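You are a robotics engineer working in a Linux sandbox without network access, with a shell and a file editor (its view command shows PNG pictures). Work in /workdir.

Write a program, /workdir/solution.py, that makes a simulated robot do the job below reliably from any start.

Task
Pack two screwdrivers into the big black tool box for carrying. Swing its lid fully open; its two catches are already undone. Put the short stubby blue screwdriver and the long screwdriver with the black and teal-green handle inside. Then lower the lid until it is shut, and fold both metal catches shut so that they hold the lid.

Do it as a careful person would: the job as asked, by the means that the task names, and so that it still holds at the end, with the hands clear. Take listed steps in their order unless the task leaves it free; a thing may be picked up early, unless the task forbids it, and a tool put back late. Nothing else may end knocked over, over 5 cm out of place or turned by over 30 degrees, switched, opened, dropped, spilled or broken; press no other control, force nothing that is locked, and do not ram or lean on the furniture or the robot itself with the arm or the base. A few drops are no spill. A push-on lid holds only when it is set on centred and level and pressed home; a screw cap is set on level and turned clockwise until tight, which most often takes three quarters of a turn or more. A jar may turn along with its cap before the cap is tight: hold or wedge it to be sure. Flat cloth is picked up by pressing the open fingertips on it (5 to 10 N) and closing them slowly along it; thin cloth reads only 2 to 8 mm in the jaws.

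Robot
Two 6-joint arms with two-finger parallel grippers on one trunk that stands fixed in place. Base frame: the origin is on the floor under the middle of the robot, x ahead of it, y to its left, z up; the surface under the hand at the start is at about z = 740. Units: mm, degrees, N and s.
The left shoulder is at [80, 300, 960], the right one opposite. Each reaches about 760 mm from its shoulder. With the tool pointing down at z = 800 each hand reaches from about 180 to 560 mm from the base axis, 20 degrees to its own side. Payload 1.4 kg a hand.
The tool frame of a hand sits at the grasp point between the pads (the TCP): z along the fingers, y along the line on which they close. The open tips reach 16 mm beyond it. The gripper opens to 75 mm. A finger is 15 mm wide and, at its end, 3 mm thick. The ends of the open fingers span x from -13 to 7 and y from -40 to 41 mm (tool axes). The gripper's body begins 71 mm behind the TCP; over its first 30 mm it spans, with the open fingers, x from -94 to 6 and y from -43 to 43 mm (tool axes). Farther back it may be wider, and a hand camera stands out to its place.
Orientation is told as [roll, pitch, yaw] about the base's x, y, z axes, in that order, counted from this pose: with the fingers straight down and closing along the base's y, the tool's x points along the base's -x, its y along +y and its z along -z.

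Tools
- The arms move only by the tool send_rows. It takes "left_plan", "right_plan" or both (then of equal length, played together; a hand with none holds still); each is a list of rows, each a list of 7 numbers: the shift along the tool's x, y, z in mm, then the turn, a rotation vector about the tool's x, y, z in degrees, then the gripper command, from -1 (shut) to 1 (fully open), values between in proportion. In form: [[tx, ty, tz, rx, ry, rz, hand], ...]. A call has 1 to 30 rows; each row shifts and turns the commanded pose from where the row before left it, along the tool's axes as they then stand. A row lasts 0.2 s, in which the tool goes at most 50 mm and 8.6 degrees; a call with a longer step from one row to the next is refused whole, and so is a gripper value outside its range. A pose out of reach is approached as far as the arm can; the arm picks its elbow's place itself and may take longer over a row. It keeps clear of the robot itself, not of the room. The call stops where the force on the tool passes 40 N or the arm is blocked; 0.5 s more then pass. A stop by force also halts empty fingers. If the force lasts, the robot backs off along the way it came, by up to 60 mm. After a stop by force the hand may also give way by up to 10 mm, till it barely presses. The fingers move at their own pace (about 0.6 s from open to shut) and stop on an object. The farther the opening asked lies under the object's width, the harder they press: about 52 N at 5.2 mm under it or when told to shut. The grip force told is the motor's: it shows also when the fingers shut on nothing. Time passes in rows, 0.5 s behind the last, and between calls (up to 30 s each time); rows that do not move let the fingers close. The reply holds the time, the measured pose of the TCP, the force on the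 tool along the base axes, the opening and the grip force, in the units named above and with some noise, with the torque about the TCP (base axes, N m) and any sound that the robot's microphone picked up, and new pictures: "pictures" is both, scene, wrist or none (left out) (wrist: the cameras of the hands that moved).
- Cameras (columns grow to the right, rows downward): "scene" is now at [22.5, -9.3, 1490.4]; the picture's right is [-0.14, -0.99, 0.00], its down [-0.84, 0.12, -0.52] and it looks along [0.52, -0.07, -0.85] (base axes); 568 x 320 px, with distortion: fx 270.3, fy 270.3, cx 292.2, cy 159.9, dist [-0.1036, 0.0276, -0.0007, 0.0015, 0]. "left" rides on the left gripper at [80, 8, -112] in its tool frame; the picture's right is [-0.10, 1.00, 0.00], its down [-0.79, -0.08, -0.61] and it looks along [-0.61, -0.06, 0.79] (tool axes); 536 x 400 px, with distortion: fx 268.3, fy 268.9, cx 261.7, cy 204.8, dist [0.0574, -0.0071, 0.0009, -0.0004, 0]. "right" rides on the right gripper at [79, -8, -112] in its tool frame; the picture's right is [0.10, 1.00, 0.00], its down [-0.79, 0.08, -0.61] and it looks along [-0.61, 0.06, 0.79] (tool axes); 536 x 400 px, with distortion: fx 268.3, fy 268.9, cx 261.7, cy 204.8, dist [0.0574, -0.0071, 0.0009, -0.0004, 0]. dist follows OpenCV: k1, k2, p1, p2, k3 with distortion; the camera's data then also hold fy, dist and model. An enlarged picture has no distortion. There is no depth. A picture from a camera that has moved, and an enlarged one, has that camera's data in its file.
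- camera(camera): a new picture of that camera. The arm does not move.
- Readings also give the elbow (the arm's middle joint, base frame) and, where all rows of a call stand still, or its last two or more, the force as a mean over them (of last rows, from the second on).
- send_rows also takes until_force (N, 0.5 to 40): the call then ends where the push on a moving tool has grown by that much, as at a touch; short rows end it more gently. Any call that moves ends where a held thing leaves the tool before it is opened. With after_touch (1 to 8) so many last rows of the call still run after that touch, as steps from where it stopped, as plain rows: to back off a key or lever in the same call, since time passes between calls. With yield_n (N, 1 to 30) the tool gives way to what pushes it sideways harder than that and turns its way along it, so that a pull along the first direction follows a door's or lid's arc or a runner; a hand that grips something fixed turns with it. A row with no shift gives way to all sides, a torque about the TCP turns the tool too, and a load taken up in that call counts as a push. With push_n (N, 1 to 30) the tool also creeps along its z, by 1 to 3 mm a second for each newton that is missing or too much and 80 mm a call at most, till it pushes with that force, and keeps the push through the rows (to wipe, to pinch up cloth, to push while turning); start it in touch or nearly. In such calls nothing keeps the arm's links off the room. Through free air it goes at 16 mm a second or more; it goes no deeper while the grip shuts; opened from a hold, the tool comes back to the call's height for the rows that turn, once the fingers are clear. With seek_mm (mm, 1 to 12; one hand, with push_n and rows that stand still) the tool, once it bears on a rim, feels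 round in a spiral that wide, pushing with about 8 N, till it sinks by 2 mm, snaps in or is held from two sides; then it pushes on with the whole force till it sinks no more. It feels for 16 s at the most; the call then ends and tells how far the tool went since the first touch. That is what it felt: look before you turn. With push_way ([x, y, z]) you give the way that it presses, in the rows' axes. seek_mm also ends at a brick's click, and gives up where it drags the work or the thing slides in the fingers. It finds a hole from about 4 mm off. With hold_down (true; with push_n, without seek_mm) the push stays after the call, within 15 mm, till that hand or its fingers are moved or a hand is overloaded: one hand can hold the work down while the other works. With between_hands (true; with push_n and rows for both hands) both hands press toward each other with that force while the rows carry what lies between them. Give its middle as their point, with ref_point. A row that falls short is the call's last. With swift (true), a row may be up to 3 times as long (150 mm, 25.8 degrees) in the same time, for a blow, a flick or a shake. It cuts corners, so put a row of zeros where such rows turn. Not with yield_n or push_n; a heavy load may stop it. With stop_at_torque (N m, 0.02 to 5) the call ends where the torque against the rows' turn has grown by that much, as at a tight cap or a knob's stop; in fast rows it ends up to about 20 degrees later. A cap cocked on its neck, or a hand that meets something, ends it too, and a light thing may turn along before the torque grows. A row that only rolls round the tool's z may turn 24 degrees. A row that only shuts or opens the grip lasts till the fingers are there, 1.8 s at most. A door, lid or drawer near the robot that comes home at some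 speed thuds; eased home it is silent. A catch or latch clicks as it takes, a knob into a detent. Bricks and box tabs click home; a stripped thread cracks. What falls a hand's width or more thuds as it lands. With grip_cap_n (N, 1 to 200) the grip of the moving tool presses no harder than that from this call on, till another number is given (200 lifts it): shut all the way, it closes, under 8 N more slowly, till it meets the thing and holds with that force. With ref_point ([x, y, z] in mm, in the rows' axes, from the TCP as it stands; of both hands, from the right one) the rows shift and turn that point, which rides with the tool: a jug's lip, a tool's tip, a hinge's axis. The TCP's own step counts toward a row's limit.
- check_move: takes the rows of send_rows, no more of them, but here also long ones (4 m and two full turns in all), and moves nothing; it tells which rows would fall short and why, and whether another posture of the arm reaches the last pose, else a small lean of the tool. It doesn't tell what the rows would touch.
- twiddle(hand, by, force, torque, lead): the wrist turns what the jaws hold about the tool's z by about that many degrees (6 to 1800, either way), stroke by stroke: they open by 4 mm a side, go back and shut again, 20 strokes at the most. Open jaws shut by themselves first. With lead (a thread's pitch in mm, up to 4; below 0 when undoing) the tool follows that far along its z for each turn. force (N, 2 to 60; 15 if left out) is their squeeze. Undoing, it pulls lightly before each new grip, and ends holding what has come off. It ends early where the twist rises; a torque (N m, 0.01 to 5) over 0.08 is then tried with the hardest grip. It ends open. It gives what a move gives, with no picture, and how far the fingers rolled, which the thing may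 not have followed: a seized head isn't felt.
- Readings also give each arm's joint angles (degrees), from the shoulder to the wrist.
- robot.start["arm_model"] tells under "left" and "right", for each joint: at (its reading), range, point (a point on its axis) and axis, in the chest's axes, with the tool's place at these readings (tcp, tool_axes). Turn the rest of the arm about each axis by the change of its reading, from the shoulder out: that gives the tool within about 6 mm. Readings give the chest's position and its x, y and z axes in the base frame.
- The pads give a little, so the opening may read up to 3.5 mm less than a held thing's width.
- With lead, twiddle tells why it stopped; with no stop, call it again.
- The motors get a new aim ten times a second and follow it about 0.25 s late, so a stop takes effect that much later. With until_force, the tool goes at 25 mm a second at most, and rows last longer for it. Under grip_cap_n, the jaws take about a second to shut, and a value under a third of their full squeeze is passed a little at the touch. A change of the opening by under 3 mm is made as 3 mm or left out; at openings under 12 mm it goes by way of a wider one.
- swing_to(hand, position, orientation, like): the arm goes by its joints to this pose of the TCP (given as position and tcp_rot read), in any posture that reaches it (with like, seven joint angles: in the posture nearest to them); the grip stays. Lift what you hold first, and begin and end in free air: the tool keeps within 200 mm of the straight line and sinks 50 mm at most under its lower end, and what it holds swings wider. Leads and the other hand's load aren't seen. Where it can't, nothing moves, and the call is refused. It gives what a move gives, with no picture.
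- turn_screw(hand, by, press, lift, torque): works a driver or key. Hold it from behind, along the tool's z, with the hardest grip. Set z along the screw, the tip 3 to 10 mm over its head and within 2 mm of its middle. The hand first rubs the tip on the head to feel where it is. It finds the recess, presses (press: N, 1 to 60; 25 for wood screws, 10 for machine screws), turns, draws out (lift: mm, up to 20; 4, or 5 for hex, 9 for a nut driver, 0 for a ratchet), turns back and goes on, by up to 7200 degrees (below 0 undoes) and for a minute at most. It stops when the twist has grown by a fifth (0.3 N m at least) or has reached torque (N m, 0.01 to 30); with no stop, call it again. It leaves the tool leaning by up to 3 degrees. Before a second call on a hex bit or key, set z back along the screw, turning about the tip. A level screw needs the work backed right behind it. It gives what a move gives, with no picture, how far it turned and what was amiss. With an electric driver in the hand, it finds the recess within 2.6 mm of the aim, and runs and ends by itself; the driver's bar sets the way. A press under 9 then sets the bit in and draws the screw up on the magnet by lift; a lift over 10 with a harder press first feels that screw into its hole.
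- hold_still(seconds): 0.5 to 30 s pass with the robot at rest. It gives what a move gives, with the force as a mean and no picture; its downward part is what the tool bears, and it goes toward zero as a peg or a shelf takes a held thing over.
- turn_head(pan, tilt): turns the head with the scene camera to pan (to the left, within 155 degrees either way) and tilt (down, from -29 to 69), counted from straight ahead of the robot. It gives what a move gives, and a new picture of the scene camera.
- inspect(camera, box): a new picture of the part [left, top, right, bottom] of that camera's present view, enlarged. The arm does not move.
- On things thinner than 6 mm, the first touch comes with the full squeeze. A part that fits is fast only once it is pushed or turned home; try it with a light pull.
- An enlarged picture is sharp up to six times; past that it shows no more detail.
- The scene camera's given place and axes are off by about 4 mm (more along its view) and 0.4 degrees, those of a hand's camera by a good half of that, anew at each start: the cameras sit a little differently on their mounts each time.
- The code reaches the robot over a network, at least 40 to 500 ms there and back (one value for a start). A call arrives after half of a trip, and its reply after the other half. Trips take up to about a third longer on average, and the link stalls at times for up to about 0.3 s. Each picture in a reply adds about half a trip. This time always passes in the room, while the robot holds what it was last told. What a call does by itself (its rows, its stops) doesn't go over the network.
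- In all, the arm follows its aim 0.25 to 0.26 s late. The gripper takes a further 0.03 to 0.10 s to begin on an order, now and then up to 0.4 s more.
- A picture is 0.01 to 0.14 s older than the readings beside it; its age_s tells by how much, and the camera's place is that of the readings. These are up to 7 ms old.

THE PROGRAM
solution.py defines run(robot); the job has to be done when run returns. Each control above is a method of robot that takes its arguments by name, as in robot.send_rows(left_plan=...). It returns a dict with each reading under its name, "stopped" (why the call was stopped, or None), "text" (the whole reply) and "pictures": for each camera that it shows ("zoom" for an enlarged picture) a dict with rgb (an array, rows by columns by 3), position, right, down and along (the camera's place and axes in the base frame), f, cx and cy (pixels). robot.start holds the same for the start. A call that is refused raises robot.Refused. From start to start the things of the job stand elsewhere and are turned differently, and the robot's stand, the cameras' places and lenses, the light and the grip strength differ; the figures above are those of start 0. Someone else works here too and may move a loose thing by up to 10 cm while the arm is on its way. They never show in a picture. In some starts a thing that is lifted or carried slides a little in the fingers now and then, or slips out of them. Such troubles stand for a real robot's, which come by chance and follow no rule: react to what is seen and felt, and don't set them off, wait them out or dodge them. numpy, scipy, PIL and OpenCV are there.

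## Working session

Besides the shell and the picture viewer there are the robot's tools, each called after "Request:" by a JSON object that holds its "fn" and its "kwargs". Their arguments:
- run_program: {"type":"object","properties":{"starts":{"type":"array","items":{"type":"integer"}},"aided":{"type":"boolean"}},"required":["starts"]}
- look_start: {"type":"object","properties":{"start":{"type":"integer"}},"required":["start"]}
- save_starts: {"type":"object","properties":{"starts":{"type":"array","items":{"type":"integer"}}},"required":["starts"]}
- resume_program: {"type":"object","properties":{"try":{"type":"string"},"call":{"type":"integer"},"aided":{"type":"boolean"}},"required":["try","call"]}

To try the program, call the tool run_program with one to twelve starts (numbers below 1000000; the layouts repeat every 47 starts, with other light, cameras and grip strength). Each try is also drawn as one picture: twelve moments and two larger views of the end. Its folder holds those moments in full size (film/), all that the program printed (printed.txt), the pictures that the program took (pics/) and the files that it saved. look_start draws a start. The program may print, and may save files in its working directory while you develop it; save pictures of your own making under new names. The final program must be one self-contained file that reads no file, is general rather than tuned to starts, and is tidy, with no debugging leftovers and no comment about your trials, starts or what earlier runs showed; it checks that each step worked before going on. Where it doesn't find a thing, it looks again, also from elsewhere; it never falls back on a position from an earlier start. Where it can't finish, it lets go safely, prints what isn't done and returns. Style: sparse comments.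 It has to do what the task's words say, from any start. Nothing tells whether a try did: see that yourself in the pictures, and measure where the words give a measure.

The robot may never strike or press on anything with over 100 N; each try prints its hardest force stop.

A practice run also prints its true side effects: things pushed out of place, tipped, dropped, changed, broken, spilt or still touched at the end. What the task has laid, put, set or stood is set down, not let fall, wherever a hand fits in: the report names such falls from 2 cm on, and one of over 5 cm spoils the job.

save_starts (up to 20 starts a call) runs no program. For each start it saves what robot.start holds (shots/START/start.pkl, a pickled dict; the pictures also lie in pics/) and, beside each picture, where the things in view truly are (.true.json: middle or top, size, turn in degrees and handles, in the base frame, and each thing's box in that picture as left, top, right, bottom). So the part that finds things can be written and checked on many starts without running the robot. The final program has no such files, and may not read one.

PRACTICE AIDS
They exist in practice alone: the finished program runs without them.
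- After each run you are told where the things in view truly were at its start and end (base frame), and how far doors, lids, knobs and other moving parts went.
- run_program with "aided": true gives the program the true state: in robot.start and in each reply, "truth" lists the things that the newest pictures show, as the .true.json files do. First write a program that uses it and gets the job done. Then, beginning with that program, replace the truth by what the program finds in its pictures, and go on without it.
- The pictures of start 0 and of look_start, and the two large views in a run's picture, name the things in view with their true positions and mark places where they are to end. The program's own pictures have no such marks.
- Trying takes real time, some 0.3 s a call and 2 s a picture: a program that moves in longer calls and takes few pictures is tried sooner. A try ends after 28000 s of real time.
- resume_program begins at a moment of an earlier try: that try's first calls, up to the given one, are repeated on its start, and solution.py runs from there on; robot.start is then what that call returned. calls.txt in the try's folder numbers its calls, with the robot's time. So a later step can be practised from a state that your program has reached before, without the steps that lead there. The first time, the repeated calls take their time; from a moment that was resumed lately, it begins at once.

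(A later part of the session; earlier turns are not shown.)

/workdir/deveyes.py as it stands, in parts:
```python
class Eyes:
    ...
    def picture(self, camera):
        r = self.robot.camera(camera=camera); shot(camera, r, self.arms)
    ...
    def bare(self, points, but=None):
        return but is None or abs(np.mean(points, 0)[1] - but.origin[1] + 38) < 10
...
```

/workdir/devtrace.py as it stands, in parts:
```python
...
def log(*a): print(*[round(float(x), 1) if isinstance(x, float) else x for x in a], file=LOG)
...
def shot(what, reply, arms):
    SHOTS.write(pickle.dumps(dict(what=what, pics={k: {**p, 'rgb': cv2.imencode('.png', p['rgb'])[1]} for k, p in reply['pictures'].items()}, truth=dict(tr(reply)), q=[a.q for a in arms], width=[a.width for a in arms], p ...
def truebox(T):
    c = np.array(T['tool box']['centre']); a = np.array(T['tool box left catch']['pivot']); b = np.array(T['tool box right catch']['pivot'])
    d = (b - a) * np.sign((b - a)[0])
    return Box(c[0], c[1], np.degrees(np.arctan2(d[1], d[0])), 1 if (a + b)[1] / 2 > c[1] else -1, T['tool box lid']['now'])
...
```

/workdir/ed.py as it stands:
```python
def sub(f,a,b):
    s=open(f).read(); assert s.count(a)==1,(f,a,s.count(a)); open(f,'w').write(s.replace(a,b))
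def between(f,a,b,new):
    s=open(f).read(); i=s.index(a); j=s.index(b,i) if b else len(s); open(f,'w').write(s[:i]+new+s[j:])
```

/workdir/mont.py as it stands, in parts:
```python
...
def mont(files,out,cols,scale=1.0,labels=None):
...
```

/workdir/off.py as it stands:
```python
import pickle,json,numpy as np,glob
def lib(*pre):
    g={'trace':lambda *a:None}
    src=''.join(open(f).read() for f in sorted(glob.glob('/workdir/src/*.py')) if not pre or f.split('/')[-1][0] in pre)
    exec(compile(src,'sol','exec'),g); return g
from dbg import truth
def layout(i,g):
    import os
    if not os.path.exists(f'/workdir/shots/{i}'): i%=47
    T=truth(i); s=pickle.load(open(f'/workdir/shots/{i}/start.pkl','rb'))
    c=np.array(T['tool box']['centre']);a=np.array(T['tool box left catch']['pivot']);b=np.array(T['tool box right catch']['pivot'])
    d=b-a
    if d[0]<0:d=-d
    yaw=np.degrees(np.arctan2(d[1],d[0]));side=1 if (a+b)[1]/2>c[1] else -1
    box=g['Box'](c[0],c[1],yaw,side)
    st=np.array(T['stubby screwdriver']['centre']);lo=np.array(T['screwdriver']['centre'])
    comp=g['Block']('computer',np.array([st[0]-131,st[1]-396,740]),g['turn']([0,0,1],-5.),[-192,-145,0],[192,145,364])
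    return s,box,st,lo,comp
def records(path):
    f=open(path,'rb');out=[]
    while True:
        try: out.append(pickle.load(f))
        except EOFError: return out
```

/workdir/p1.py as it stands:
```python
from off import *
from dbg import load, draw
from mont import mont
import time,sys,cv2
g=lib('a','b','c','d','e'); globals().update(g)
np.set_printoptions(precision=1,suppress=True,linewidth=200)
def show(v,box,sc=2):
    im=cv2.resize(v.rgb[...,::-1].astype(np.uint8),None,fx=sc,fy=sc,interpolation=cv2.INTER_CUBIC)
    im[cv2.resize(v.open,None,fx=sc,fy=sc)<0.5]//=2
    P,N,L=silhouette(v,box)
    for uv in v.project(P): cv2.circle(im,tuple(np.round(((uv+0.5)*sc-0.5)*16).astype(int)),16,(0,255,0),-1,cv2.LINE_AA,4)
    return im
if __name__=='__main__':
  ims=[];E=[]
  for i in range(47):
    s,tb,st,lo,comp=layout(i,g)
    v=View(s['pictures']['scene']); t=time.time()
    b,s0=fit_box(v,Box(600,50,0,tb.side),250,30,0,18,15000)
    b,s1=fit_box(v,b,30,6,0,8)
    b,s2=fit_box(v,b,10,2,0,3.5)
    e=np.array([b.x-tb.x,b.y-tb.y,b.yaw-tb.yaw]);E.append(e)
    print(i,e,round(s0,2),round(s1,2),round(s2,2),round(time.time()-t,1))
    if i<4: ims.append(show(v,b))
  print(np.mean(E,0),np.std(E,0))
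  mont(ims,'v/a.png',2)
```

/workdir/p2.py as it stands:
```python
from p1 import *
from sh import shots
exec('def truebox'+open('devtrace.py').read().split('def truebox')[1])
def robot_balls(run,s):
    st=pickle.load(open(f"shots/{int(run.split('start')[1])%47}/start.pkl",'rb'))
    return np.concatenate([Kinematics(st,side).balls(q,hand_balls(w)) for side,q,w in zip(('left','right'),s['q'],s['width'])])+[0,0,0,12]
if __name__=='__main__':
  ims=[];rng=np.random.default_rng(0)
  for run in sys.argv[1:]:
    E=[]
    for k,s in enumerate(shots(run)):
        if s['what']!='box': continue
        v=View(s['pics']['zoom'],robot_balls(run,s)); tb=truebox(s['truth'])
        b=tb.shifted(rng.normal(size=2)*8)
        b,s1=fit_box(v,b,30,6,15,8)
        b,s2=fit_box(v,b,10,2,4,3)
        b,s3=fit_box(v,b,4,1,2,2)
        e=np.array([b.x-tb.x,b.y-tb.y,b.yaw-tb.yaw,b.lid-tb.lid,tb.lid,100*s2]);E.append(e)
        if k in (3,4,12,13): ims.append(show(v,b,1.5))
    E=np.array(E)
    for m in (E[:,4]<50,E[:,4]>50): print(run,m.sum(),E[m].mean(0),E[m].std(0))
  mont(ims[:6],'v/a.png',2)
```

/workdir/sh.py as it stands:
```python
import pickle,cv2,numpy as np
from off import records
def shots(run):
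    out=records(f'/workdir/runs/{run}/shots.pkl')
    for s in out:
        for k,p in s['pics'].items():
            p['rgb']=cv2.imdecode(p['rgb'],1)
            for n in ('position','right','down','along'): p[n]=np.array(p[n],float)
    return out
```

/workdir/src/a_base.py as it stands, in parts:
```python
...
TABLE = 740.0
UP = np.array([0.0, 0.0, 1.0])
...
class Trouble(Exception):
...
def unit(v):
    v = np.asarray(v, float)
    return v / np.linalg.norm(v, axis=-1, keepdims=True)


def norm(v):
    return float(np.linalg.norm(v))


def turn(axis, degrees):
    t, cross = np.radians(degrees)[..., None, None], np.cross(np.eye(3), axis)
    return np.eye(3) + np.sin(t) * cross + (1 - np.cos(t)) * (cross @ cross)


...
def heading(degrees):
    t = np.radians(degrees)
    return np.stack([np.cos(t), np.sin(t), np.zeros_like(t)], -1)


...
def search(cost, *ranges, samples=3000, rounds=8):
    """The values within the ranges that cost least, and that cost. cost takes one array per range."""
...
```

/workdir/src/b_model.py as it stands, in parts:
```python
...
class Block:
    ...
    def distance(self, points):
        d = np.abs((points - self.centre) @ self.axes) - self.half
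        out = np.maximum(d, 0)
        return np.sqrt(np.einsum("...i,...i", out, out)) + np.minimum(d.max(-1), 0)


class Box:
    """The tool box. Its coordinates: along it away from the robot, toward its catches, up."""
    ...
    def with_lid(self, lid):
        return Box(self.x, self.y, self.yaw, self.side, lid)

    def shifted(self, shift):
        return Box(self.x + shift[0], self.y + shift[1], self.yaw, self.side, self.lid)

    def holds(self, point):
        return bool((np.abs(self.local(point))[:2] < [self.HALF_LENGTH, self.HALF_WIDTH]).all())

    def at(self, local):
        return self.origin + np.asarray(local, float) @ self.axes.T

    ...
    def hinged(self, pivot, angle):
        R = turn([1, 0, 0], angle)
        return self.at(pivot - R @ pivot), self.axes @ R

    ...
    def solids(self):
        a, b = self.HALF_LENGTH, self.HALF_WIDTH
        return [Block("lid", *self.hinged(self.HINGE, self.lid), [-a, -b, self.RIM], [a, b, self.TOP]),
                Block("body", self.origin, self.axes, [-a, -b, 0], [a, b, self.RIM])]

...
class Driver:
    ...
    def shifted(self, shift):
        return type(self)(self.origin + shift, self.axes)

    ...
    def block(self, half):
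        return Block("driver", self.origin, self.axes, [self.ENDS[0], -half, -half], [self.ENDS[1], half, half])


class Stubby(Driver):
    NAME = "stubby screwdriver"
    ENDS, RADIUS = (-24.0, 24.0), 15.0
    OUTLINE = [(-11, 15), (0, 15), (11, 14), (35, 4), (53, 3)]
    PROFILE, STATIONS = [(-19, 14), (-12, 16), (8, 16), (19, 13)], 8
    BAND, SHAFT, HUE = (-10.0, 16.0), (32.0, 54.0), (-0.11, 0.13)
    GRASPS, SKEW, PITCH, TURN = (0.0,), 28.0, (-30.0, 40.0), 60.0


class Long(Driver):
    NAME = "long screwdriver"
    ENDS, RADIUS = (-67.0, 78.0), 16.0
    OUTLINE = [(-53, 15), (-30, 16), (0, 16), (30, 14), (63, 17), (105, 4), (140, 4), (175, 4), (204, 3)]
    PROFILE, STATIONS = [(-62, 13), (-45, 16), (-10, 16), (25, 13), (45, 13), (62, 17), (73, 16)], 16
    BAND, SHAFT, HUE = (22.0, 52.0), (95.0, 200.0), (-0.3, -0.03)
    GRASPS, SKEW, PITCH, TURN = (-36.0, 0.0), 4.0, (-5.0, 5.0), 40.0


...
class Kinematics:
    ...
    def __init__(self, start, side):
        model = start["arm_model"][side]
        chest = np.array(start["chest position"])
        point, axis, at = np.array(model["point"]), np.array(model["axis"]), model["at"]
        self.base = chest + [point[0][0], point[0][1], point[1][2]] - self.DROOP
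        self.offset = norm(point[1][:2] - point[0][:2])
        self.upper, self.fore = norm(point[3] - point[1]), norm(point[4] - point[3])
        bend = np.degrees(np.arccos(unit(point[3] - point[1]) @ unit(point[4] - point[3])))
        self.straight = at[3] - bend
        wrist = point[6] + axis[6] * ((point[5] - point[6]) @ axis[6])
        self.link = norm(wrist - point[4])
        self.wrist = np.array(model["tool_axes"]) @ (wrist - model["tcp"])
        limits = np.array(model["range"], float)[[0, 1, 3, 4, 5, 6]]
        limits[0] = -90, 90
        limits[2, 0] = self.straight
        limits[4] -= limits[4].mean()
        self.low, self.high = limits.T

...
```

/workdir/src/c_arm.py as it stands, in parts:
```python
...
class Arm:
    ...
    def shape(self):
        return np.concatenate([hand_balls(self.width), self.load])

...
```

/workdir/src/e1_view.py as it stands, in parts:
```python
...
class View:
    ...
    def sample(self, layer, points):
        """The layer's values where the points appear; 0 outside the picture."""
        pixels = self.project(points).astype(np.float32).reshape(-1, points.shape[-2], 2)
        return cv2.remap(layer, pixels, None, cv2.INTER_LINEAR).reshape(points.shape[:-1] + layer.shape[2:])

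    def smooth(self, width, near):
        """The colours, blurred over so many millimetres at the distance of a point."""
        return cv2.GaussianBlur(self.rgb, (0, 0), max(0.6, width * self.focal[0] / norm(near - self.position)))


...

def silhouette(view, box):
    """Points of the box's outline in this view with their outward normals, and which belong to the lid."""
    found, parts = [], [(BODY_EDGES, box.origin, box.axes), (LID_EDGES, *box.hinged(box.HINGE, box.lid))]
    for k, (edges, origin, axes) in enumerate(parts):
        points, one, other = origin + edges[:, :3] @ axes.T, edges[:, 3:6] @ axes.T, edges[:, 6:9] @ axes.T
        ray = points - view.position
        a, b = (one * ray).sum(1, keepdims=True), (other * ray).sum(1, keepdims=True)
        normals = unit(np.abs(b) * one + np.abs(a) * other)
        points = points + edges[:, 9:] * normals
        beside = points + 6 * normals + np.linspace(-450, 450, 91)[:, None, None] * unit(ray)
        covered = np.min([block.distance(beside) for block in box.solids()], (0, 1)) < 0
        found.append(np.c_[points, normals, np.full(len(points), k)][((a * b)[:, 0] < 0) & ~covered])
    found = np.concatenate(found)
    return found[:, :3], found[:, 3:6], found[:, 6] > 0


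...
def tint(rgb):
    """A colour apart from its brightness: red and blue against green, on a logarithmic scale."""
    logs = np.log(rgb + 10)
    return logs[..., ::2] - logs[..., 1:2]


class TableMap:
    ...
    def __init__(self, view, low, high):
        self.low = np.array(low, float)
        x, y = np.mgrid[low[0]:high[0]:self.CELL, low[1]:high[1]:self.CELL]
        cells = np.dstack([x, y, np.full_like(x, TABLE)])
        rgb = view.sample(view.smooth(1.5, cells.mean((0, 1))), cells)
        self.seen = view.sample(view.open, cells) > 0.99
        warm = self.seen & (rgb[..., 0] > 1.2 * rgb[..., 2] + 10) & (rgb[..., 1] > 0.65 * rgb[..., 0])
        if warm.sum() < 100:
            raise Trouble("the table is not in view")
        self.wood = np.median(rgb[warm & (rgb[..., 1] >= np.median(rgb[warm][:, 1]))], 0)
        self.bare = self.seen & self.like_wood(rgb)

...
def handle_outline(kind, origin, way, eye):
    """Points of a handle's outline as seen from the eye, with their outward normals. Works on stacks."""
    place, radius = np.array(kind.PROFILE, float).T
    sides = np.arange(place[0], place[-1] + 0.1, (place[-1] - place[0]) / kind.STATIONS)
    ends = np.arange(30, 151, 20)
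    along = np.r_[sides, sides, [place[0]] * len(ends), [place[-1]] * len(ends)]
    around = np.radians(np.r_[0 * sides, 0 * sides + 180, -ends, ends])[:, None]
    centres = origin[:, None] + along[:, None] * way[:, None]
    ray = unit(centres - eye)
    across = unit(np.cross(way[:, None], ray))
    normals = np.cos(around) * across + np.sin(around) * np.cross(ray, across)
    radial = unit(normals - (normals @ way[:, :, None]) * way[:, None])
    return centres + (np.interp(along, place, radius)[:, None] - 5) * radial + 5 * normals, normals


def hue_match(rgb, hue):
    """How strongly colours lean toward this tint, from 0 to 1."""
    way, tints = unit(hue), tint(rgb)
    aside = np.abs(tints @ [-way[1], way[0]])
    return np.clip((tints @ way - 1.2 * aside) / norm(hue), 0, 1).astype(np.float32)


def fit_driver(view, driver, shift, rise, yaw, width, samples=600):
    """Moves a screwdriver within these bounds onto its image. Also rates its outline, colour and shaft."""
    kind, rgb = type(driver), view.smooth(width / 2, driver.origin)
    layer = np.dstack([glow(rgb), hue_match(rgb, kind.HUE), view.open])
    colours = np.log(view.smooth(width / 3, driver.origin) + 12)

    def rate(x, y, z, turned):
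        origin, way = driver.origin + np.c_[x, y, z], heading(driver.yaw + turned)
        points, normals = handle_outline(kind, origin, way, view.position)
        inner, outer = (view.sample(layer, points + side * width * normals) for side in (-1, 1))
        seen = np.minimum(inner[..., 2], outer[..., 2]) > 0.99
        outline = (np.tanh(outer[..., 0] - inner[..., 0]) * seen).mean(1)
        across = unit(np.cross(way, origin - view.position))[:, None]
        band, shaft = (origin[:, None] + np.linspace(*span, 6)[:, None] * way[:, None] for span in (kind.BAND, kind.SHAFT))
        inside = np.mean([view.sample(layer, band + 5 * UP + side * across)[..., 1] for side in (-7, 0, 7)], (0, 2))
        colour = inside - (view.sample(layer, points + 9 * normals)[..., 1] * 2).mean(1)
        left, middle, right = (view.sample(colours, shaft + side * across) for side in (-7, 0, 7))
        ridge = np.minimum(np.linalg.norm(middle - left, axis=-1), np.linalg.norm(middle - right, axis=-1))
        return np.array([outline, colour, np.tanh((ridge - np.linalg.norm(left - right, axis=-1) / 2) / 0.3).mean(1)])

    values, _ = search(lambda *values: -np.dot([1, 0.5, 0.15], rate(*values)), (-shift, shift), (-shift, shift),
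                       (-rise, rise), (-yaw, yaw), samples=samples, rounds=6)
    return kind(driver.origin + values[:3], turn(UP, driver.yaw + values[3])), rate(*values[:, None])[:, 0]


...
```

View /workdir/v/a.png

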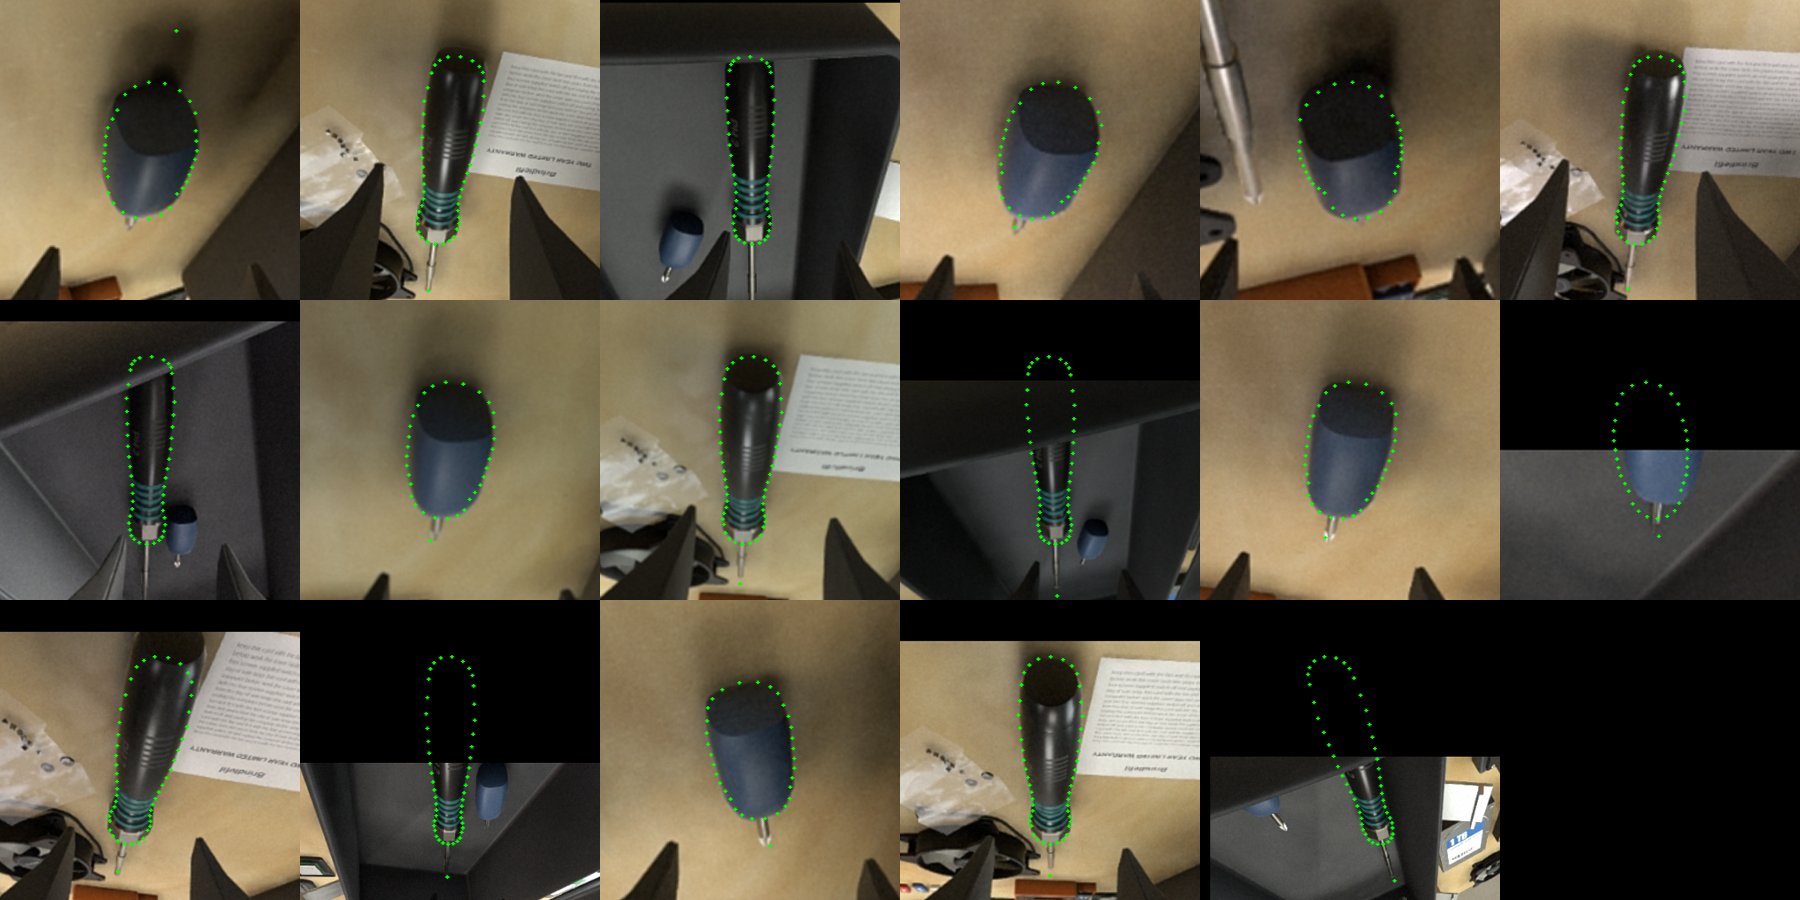

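```bash
cd /workdir; rm src/e1_view.py; cat > src/e_eyes.py <<'EOF'


# ---------------------------------------------------------------- seeing

class View:
    """A picture with its camera. The balls (x, y, z, radius) mark what the robot hides in it."""

    def __init__(self, picture, in_front=()):
        self.rgb = picture["rgb"].astype(np.float32)
        self.position = np.array(picture["position"], float)
        self.axes = np.array([picture[name] for name in ("right", "down", "along")], float).T
        self.focal = np.array([picture["f"], picture.get("fy", picture["f"])])
        self.centre = np.array([picture["cx"], picture["cy"]])
        self.dist = np.zeros(5) if picture.get("dist") is None else np.array(picture["dist"], float)
        self.open = np.ones(self.rgb.shape[:2], np.float32)
        for ball in in_front:
            depth = (ball[:3] - self.position) @ self.axes[:, 2]
            if depth > ball[3]:
                radius = int(self.focal[0] * ball[3] * norm(ball[:3] - self.position) / depth ** 2)
                cv2.circle(self.open, tuple(map(int, self.project(ball[:3]))), radius, 0, -1)

    def project(self, points):
        d = (points - self.position) @ self.axes
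        xy = d[..., :2] / np.maximum(d[..., 2:], 1)
        if self.dist.any():
            (k1, k2, p1, p2, _), r2 = self.dist, np.minimum((xy ** 2).sum(-1, keepdims=True), 6)
            xy = xy * (1 + k1 * r2 + k2 * r2 ** 2 + 2 * xy @ [[p2], [p1]]) + r2 * [p2, p1]
        return self.centre + self.focal * xy

    def on_plane(self, pixel, height):
        xy = cv2.undistortPoints(np.reshape((pixel - self.centre) / self.focal, (1, 1, 2)), np.eye(3), self.dist)
        ray = self.axes @ np.r_[xy.ravel(), 1]
        return self.position + ray * (height - self.position[2]) / min(ray[2], -0.05)

    def sample(self, layer, points):
        """The layer's values where the points appear; 0 outside the picture."""
        pixels = self.project(points).astype(np.float32).reshape(-1, points.shape[-2], 2)
        return cv2.remap(layer, pixels, None, cv2.INTER_LINEAR).reshape(points.shape[:-1] + layer.shape[2:])

    def smooth(self, width, near):
        """The colours, blurred over so many millimetres at the distance of a point."""
        return cv2.GaussianBlur(self.rgb, (0, 0), max(0.6, width * self.focal[0] / norm(near - self.position)))


def glow(rgb):
    """Brightness on a logarithmic scale, with the warm colour of wood counting more than grey."""
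    return np.log(np.maximum(2 * rgb[..., 0] - rgb[..., 2], rgb[..., 1]) + 12)


def tint(rgb):
    """A colour apart from its brightness: red and blue against green, on a logarithmic scale."""
    logs = np.log(rgb + 10)
    return logs[..., ::2] - logs[..., 1:2]


def hue_match(rgb, hue):
    """How strongly colours lean toward this tint, from 0 to 1."""
    way, tints = unit(hue), tint(rgb)
    aside = np.abs(tints @ [-way[1], way[0]])
    return np.clip((tints @ way - 1.2 * aside) / norm(hue), 0, 1).astype(np.float32)


def edge_strength(inner, outer):
    """Mean step from dark to bright across an outline, and the share of the outline in sight.

    The samples hold the glow first and the view's openness last."""
    seen = np.minimum(inner[..., -1], outer[..., -1]) > 0.99
    return (np.tanh(outer[..., 0] - inner[..., 0]) * seen).mean(-1), seen.mean(-1)


class TableMap:
    """Where a view shows the table's bare top, within a range of x and y."""
    CELL = 3.0

    def __init__(self, view, low, high):
        x, y = np.mgrid[low[0]:high[0]:self.CELL, low[1]:high[1]:self.CELL]
        self.cells = np.dstack([x, y, np.full_like(x, TABLE)])
        rgb = view.sample(view.smooth(1.5, self.cells.mean((0, 1))), self.cells)
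        seen = view.sample(view.open, self.cells) > 0.99
        warm = rgb[seen & (rgb[..., 0] > 1.2 * rgb[..., 2] + 10) & (rgb[..., 1] > 0.65 * rgb[..., 0])]
        if len(warm) < 100:
            raise Trouble("the table is not in view")
        self.wood = np.median(warm[warm[:, 1] >= np.median(warm[:, 1])], 0)
        self.bare = cv2.morphologyEx(np.uint8(seen & self.like_wood(rgb)), cv2.MORPH_OPEN, np.ones((5, 5))) > 0

    def like_wood(self, rgb):
        red, blue = np.moveaxis(tint(rgb) - tint(self.wood), -1, 0)
        return (np.abs(red) < 0.2) & (blue < 0.12) & (blue > -0.3) & (rgb[..., 1] > 0.5 * self.wood[1])

    def forget(self, points, radius):
        self.bare |= np.linalg.norm(self.cells[..., None, :2] - points[:, :2], axis=-1).min(-1) < radius

    def is_bare(self, points, margin):
        taken = self.cells[~self.bare][:, None, :2]
        return bool((np.linalg.norm(taken - points[:, :2], axis=-1) > margin).all())


def cuboid_edges(low, high, upright, top, bottom):
    """Samples along a cuboid's rounded edges: centre of the rounding, the two faces' normals, its radius."""
    rows, ends = [], np.array([low, high], float)
    for a, b, c in (0, 1, 2), (1, 2, 0), (2, 0, 1):
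        for i, j in np.ndindex(2, 2):
            normals = np.eye(3)[[b, c]] * [[2 * i - 1], [2 * j - 1]]
            radius = upright if a == 2 else top if normals[:, 2].sum() > 0 else bottom
            for place in np.linspace(low[a] + 12, high[a] - 12, 2 + int((high[a] - low[a]) / 13)):
                point = np.zeros(3)
                point[[a, b, c]] = place, ends[i, b], ends[j, c]
                rows.append(np.r_[point - radius * normals.sum(0), normals.ravel(), radius])
    return np.array(rows)


def box_outline(view, box):
    """Points of the box's outline in this view with their outward normals, and which belong to the lid."""
    a, b = box.HALF_LENGTH, box.HALF_WIDTH
    parts = [(cuboid_edges([-a, -b, 0], [a, b, box.RIM], 14, 1, 10), box.origin, box.axes),
             (cuboid_edges([-a, -b, box.RIM], [a, b, box.TOP], 14, 8, 1), *box.hinged(box.HINGE, box.lid))]
    found = []
    for k, (edges, origin, axes) in enumerate(parts):
        points, one, other = origin + edges[:, :3] @ axes.T, edges[:, 3:6] @ axes.T, edges[:, 6:9] @ axes.T
        ray = points - view.position
        first, second = ((face * ray).sum(1, keepdims=True) for face in (one, other))
        normals = unit(np.abs(second) * one + np.abs(first) * other)
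        points = points + edges[:, 9:] * normals
        beside = points + 6 * normals + np.linspace(-450, 450, 91)[:, None, None] * unit(ray)
        covered = np.min([block.distance(beside) for block in box.solids()], (0, 1)) < 0
        found.append(np.c_[points, normals, np.full(len(points), k)][((first * second)[:, 0] < 0) & ~covered])
    found = np.concatenate(found)
    return found[:, :3], found[:, 3:6], found[:, 6] > 0


def fit_box(view, box, shift, yaw, lid, width, samples=400):
    """Moves the box within these bounds until its outline, blurred so wide, parts dark from bright."""
    points, normals, on_lid = box_outline(view, box)
    pairs = box.local(points + np.multiply.outer([-width, width], normals)) - box.HINGE
    layer = np.dstack([glow(view.smooth(width / 2, box.origin)), view.open])

    def cost(x, y, turned, swung):
        local = np.where(on_lid[:, None], pairs @ turn([-1, 0, 0], swung)[:, None], pairs) + box.HINGE
        places = local @ (box.axes.T @ turn(UP, -turned))[:, None] + (box.origin + np.c_[x, y, 0 * x])[:, None, None]
        strength, seen = edge_strength(*np.moveaxis(view.sample(layer, places), 1, 0))
        return -strength / (0.75 * seen + 0.25)

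    swing = max(-lid, -box.lid), min(lid, box.OPEN - box.lid)
    (x, y, turned, swung), least = search(cost, (-shift, shift), (-shift, shift), (-yaw, yaw), swing,
                                          samples=samples, rounds=5)
    return Box(box.x + x, box.y + y, box.yaw + turned, box.side, box.lid + swung), -least


def catches_seen(view, box, table):
    """How clearly the open catches and the lid's lip show on the side where this box has them."""
    rim = [((side * 20, 104, height), (side, 0, 0)) for side in (-1, 1) for height in range(115, 146, 5)]
    rim += [((place, 104, 148), (0, 0, 1)) for place in range(-15, 16, 5)]
    lip = [((place, 121, 130), (0, 1, 0)) for place in range(-35, 36, 5)]
    origin, axes = box.hinged(box.CATCH_PIVOT, -box.CATCH_OPEN)
    parts = [(rim, origin + place * box.along, axes) for place in box.CATCHES] + [(lip, box.origin, box.axes)]
    rgb, score = view.smooth(1.2, box.origin), 0.0
    for edge, origin, axes in parts:
        points, normals = np.moveaxis(np.array(edge, float), 1, 0)
        pairs = origin + (points + np.multiply.outer([-5, 5], normals)) @ axes.T
        sight = pairs[0] + np.linspace(0, 0.25, 40)[:, None, None] * (view.position - pairs[0])
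        seen = np.min([block.distance(sight) for block in box.solids()], (0, 1)) > 0
        inner, outer = view.sample(rgb, pairs)
        step = np.tanh(np.linalg.norm(np.log((outer + 12) / (inner + 12)), axis=1) / 0.4)
        score += (step - 0.4 - table.like_wood(inner))[seen].sum() / len(points)
    return score


def handle_outline(kind, origin, way, eye):
    """Points of a handle's outline as seen from the eye, with their outward normals. Works on stacks."""
    place, radius = np.array(kind.PROFILE, float).T
    sides, ends = np.linspace(place[0], place[-1], 7 + int(np.ptp(place) / 14)), np.arange(30, 151, 20)
    along = np.r_[sides, sides, [place[0]] * len(ends), [place[-1]] * len(ends)]
    around = np.radians(np.r_[0 * sides, 0 * sides + 180, -ends, ends])[:, None]
    centres = origin[:, None] + along[:, None] * way[:, None]
    ray = unit(centres - eye)
    across = unit(np.cross(way[:, None], ray))
    normals = np.cos(around) * across + np.sin(around) * np.cross(ray, across)
    radial = unit(normals - (normals @ way[:, :, None]) * way[:, None])
    return centres + (np.interp(along, place, radius)[:, None] - 5) * radial + 5 * normals, normals


def fit_driver(view, driver, shift, rise, yaw, width):
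    """Moves a screwdriver within these bounds onto its image. Also rates its outline, colour and shaft."""
    kind, rgb = type(driver), view.smooth(width / 2, driver.origin)
    layer = np.dstack([glow(rgb), hue_match(rgb, kind.HUE), view.open])
    logs = np.log(view.smooth(width / 3, driver.origin) + 12)

    def rate(x, y, z, turned):
        origin, way = driver.origin + np.c_[x, y, z], heading(driver.yaw + turned)
        points, normals = handle_outline(kind, origin, way, view.position)
        inner, outer, beyond = (view.sample(layer, points + step * normals) for step in (-width, width, 9))
        strength, seen = edge_strength(inner, outer)
        across = unit(np.cross(way, origin - view.position))[:, None]
        band, shaft = (origin[:, None] + np.linspace(*span, 6)[:, None] * way[:, None]
                       for span in (kind.BAND, kind.SHAFT))
        colour = np.mean([view.sample(layer, band + 5 * UP + side * across)[..., 1] for side in (-7, 0, 7)], (0, 2))
        left, middle, right = (view.sample(logs, shaft + side * across) for side in (-7, 0, 7))
        steps = np.linalg.norm([middle - left, middle - right, left - right], axis=-1)
        ridge = np.tanh((steps[:2].min(0) - steps[2] / 2) / 0.3).mean(1)
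        return np.array([strength / (0.7 * seen + 0.3), colour - 2 * beyond[..., 1].mean(1), ridge])

    values, _ = search(lambda *values: -np.dot([1, 0.5, 0.15], rate(*values)), (-shift, shift), (-shift, shift),
                       (-rise, rise), (-yaw, yaw), samples=300, rounds=6)
    return kind(driver.origin + values[:3], turn(UP, driver.yaw + values[3])), rate(*values[:, None])[:, 0]


def coloured_spots(view, kind, near):
    """Places on the table where the view shows a patch of the screwdriver's colour, the strongest first."""
    match = hue_match(view.smooth(3, near), kind.HUE) * view.open
    spots = []
    for level in 0.6, 0.25:
        count, labels, stats, centres = cv2.connectedComponentsWithStats(np.uint8(match > level))
        found = []
        for k in range(1, count):
            spot = view.on_plane(centres[k], TABLE + kind.RADIUS + 6) - 6 * UP
            area = stats[k, cv2.CC_STAT_AREA] * (norm(spot - view.position) / view.focal[0]) ** 2
            if 120 < area < 3500 and 150 < spot[0] < 950 and all(norm(spot - other) > 25 for other in spots):
                found.append((min(area, 900) * match[labels == k].mean(), spot))
        spots += [spot for _, spot in sorted(found, key=lambda entry: -entry[0])[:4]]
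    return spots


def best_driver(view, kind, box, last, rise):
    """The screwdriver in this view, or None. Where it was last seen, a fainter likeness will do."""
    best, most = None, 0.0
    for spot in coloured_spots(view, kind, last.origin if last else box.origin):
        guesses = [kind(spot - np.mean(kind.BAND) * heading(yaw), turn(UP, yaw)) for yaw in range(0, 360, 60)]
        fits = [fit_driver(view, guess, 8 + 0.4 * np.mean(kind.BAND), rise, 35, 4) for guess in guesses]
        for driver, _ in sorted(fits, key=lambda fit: -np.dot([1, 0.5, 0.15], fit[1]))[:2]:
            driver, (outline, colour, shaft) = fit_driver(view, driver, 6, rise / 2, 8, 2)
            stayed = bool(last) and norm(driver.origin - last.origin) < 40
            boxed = box.lid > 90 and box.holds(driver.origin)
            likeness = outline + 0.15 * shaft + 0.2 * stayed + 0.6 * boxed - kind.LIKENESS
            likeness += 0.1 * (driver.axes[:, 0] @ last.axes[:, 0] if last else 0)
            log('   fit', kind.NAME[:4], driver.origin, driver.yaw, *(round(100 * v) for v in (outline, colour, shaft, likeness)))  # DEV
            if colour > (0.2 if stayed and not boxed else 0.4) and likeness > most:
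                best, most = driver, likeness
    return best


class Eyes:
    HEAD = [(0, 52), (-15, 48), (15, 48), (0, 42)]
    SURE = 0.3

    def __init__(self, robot, arms):
        self.robot, self.arms, self.looks, self.wide = robot, arms, 0, None

    def scene(self, reply, name):
        shot(name, reply, self.arms)  # DEV
        balls = np.concatenate([arm.kin.balls(arm.q, arm.shape()) for arm in self.arms])
        return View(reply["pictures"][name], balls + [0, 0, 0, 12])

    def wrist(self, arm):
        reply = self.robot.camera(camera=arm.side)
        shot(arm.side, reply, self.arms)  # DEV
        return View(reply["pictures"][arm.side])

    def turn_head(self):
        pan, tilt = self.HEAD[self.looks % len(self.HEAD)]
        self.looks += 1
        self.wide = self.scene(self.robot.turn_head(pan=pan, tilt=tilt), "scene")

    def zoom(self, points):
        pixels, size = self.wide.project(np.array(points, float)), np.array(self.wide.rgb.shape[1::-1])
        low, high = np.clip(pixels.min(0), 0, size - 40), np.clip(pixels.max(0), 40, size)
        return self.scene(self.robot.inspect(camera="scene", box=[int(v) for v in (*low, *high)]), "zoom")

    def zoom_table(self, low, high):
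        return self.zoom([[x, y, TABLE] for x in (low[0], high[0]) for y in (low[1], high[1])])

    def zoom_box(self, box, margin, height):
        return self.zoom(box.at([[along * (box.HALF_LENGTH + margin), across * (150 + margin), up]
                                 for along in (-1, 1) for across in (-1, 1) for up in (0, height)]))

    def map_table(self, low, high):
        return TableMap(self.zoom_table(low, high), low, high)

    def right_bound(self, arm):
        """The y up to which the table is free of tall things, as the hand's camera sees it from above."""
        table = TableMap(self.wrist(arm), arm.p[:2] + [20, -300], arm.p[:2] + [140, 120])
        reached = table.cells[0, table.bare.mean(0) > 0.3, 1]
        return min([*(reached + 32), arm.p[1] - 30])

    def find_box(self):
        self.turn_head()
        box = fit_box(self.wide, Box(600, 50, 0, 1), 250, 30, 0, 18, 15000)[0]
        box = fit_box(self.wide, box, 30, 6, 0, 8)[0]
        view = self.zoom_box(box, 15, box.TOP)
        box, score = fit_box(view, fit_box(view, box, 12, 3, 0, 5)[0], 5, 1, 0, 2.5)
        table = TableMap(view, box.origin - 300, box.origin + 300)
        sides = [Box(box.x, box.y, box.yaw, side) for side in (1, -1)]
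        left, right = (max(catches_seen(view, box.shifted(slip * box.along), table) for slip in (-6, -3, 0, 3))
                       for box in sides)
        log('box', box.origin, box.yaw, score * 100, left * 100, right * 100)  # DEV
        if score < self.SURE or abs(left - right) < 0.4 / self.looks:
            raise Trouble("the box and its catches cannot be made out")
        return sides[int(right > left)]

    def follow_box(self, box, lids=None):
        """Where the box stands now. Its lid is at one of the given angles, or else at any."""
        view = self.zoom_box(box, 50, box.TOP if lids == [0] else 330)
        fits = []
        for lid in lids or {0.0, 35.0, 70.0, box.OPEN, box.lid}:
            play = 0 if lids else 18
            guesses = [box.with_lid(lid)]
            if lids or lid in (0, box.OPEN):
                guesses.append(fit_box(view, guesses[0], 130, 20, 0, 16, 3000)[0])
            fits += [fit_box(view, fit_box(view, guess, 22, 5, play, 7)[0], 7, 1.5, play / 4, 2.5) for guess in guesses]
        box, score = max(fits, key=lambda fit: fit[1] - 0.0005 * norm(fit[0].origin - box.origin))
        if 0 < box.lid < 10:
            box = fit_box(view, box.with_lid(0.0), 10, 2, 0, 2.5)[0]
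        log('   seen box', box.origin[:2], box.yaw, box.lid, round(100 * score), sorted([round(100 * s) for _, s in fits]))  # DEV
        return box if score > self.SURE else None

    def find_driver(self, kind, box, last):
        for right, left in (box.y - 480, box.y - 60), (box.y - 130, box.y + 400):
            driver = best_driver(self.zoom_table((box.x - 330, right), (box.x + 170, left)), kind, box, last, 0)
            if driver:
                return driver
        return None

    def sight_driver(self, arm, kind, box, last):
        return best_driver(self.wrist(arm), kind, box, last, 20)
EOF
python - <<'EOF'
from ed import *
sub('src/b_model.py','''    PROFILE, STATIONS = [(-19, 14), (-12, 16), (8, 16), (19, 13)], 8
    BAND, SHAFT, HUE = (-10.0, 16.0), (32.0, 54.0), (-0.11, 0.13)
''','''    PROFILE = [(-19, 14), (-12, 16), (8, 16), (19, 13)]
    BAND, SHAFT, HUE, LIKENESS = (-10.0, 16.0), (32.0, 54.0), (-0.11, 0.13), 0.55
''')
sub('src/b_model.py','''    PROFILE, STATIONS = [(-62, 13), (-45, 16), (-10, 16), (25, 13), (45, 13), (62, 17), (73, 16)], 16
    BAND, SHAFT, HUE = (22.0, 52.0), (95.0, 200.0), (-0.3, -0.03)
''','''    PROFILE = [(-62, 13), (-45, 16), (-10, 16), (25, 13), (45, 13), (62, 17), (73, 16)]
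    BAND, SHAFT, HUE, LIKENESS = (22.0, 52.0), (95.0, 200.0), (-0.3, -0.03), 0.3
''')
sub('off.py',"g={'trace':lambda *a:None}","g={'trace':lambda *a:None,'shot':lambda *a:None,'log':lambda *a:None}")
sub('p1.py','silhouette','box_outline')
EOF
cat > p3.py <<'EOF'
from p2 import *
R=[]
def sides(v,b):
    table = TableMap(v, b.origin - 300, b.origin + 300)
    return [max(catches_seen(v, bb.shifted(slip * b.along), table) for slip in (-6, -3, 0, 3)) for bb in (b,Box(b.x,b.y,b.yaw,-b.side))]
for i in range(94):
    s,tb,st,lo,comp=layout(i,g)
    v=View(s['pictures']['scene'])
    b,s1=fit_box(v,tb,30,6,0,8)
    b,s2=fit_box(v,b,10,2,0,3.5)
    R.append((i,tb.side,*sides(v,b)))
for run in '024_start17 024_start27 024_start45 024_start39 024_start3 024_start10 023_start2 023_start11'.split():
    s=[s for s in shots(run) if s['what']=='box'][0]
    v=View(s['pics']['zoom']); tb=truebox(s['truth'])
    b,s1=fit_box(v,tb,30,6,0,8)
    b,s2=fit_box(v,b,10,2,0,2.5)
    R.append((100+int(run.split('start')[1]),tb.side,*sides(v,b)))
print(' | '.join(f'{r[0]} {r[1]} {r[2]:.2f} {r[3]:.2f}' for r in sorted(R,key=lambda r:r[2]-r[3])[:14]))
print([r for r in np.round(R,2) if r[0]>99])
EOF
OMP_NUM_THREADS=1 python p3.py
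cat > p11.py <<'EOF'
from p2 import *
g['log']=lambda *a:L.append(a)
for run in sys.argv[1:]:
    E=[]
    for k,s in enumerate(shots(run)):
        if s['what']!='box': continue
        L=[]
        v=View(s['pics']['zoom'],robot_balls(run,s)); tb=truebox(s['truth'])
        e=Eyes(None,()); e.zoom_box=lambda *a:v
        rng=np.random.default_rng(k); t=time.time()
        b=e.follow_box(tb.shifted(rng.normal(size=2)*(50 if k%2 else 5)).with_lid(rng.choice([0,105.])))
        l=L[-1]; E.append([l[1][0]-tb.x,l[1][1]-tb.y,l[2]-tb.yaw,l[3]-tb.lid,l[4],time.time()-t])
    E=np.array(E); d=np.abs(E-np.median(E,0)); print(run,np.median(E,0),d.max(0),'minscore',np.sort(E[:,4])[:4],flush=True)
EOF
OMP_NUM_THREADS=1 python p11.py 024_start{17,27,45} > v/o1.txt & OMP_NUM_THREADS=1 python p11.py 024_start{39,3,10}; wait; cat v/o1.txt
```

```text
86 -1 0.43 -0.06 | 55 -1 -0.98 -1.90 | 36 -1 -0.45 -1.54 | 39 -1 0.93 -0.19 | 22 -1 0.26 -0.85 | 2 -1 1.01 -0.30 | 83 -1 -0.32 -1.67 | 81 -1 0.07 -1.35 | 90 1 -0.84 -2.39 | 37 -1 0.91 -0.66 | 49 -1 0.37 -1.22 | 47 -1 -0.34 -2.08 | 84 -1 0.98 -0.84 | 139 -1 1.42 -0.47
[array([117. ,   1. ,   1. ,  -2.6]), array([127. ,   1. ,   1.4,  -2.2]), array([145. ,  -1. ,   1.2,  -2.3]), array([139. ,  -1. ,   1.4,  -0.5]), array([103. ,   1. ,   0.3,  -2.2]), array([110. ,   1. ,   1. ,  -3.2]), array([102. ,  -1. ,   1.4,  -1.7]), array([111. ,   1. ,   1.2,  -3.3])]
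024_start39 [-1.2  2.9  0.2  0.  43.   1.1] [ 1.2  1.2  0.5  0.  13.   0.1] minscore [30. 31. 34. 34.]
024_start3 [-9.5 -9.   0.  -0.2 58.   1.1] [ 2.2  2.6  0.9  0.6 26.   0.1] minscore [32. 35. 48. 48.]
024_start10 [-6.2  0.1  0.4  0.  38.   1.1] [ 7.4  8.3  1.  16.  19.   0.1] minscore [29. 30. 30. 30.]
024_start17 [ 3.7  4.  -0.3  0.  47.5  1.1] [ 4.   2.5  0.6  0.  14.5  0.1] minscore [42. 42. 43. 43.]
024_start27 [ 8.8 -2.2 -0.6  0.  51.   1.1] [ 2.3  1.8  0.3  0.2 12.   0.1] minscore [42. 43. 44. 47.]
024_start45 [-3.5 -2.7 -0.   0.  36.   1.2] [23.2  6.2  1.3 16.1 18.   0.2] minscore [31. 33. 33. 33.]
```

```bash
cd /workdir; cat > p12.py <<'EOF'
from p2 import *
g['log']=lambda *a:L.append(a)
ims=[]
for run in sys.argv[1:]:
    for k,s in enumerate(shots(run)):
        if s['what']!='box': continue
        L=[]
        v=View(s['pics']['zoom'],robot_balls(run,s)); tb=truebox(s['truth'])
        e=Eyes(None,()); e.zoom_box=lambda *a:v; e.SURE=0
        rng=np.random.default_rng(k); t=time.time()
        b=e.follow_box(tb.shifted(rng.normal(size=2)*(50 if k%2 else 5)).with_lid(rng.choice([0,105.])))
        if abs(b.lid-tb.lid)>4 or norm(b.origin-tb.origin)>15:
            print(run,k,L[-1],tb.origin,fit_box(v,tb,10,2,0,2.5)[1]); ims.append(show(v,b,1.6)); ims.append(show(v,fit_box(v,tb,10,2,0,2.5)[0],1.6))
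mont(ims[:2]+ims[-2:],'v/a.png',2)
EOF
OMP_NUM_THREADS=1 python p12.py 024_start{45,10}
```

```text
024_start45 4 ('   seen box', array([588.1, 103.2]), np.float64(10.751897424015434), np.float64(16.096534565817446), 31, [23, 25, 25, 29, 30, 31]) [599. 112. 740.] 0.28398247792048126
024_start45 37 ('   seen box', array([581.7, 111.3]), np.float64(10.383206405054066), np.float64(15.046072668291172), 35, [27, 28, 30, 34, 35, 35]) [562. 114. 740.] 0.33754410915472904
024_start10 6 ('   seen box', array([613.5,  59. ]), np.float64(4.91996338408161), np.float64(13.746190379297769), 35, [20, 20, 20, 34, 34, 35]) [621.  57. 740.] 0.3307153284549713
024_start10 7 ('   seen box', array([612.9,  58.8]), np.float64(4.833587354592654), np.float64(13.65666494205416), 35, [20, 20, 21, 33, 33, 35]) [621.  57. 740.] 0.33408883213996887
024_start10 10 ('   seen box', array([613.5,  58.8]), np.float64(4.817074881414159), np.float64(13.523960720006997), 35, [20, 20, 21, 34, 34, 35]) [621.  57. 740.] 0.3351590633392334
024_start10 11 ('   seen box', array([613.6,  59.5]), np.float64(5.168513680187296), np.float64(14.449681426189855), 29, [9, 9, 10, 14, 27, 29]) [621.  57. 740.] 0.3250665444394817
024_start10 22 ('   seen box', array([601.4,  51.3]), np.float64(9.246052340716705), np.float64(12.590534535554067), 39, [18, 19, 21, 32, 32, 39]) [615.  51. 740.] 0.3171364367008209
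024_start10 31 ('   seen box', array([607.1,  40.9]), np.float64(12.88213911341043), np.float64(14.848126078884228), 42, [22, 22, 26, 33, 37, 42]) [614.  40. 740.] 0.32820038959897796
024_start10 33 ('   seen box', array([608.4,  40.9]), np.float64(13.672554907507973), np.float64(16.005652865500576), 33, [16, 18, 18, 30, 30, 33]) [614.  40. 740.] 0.2985915271238016
024_start10 39 ('   seen box', array([607. ,  41.3]), np.float64(12.758429422992918), np.float64(14.964757680110505), 38, [17, 19, 20, 31, 31, 38]) [614.  40. 740.] 0.29488051165078893
024_start10 47 ('   seen box', array([606.8,  41.4]), np.float64(12.728112352490308), np.float64(15.262114914301534), 38, [17, 17, 19, 32, 32, 38]) [614.  40. 740.] 0.29709734427720447
```

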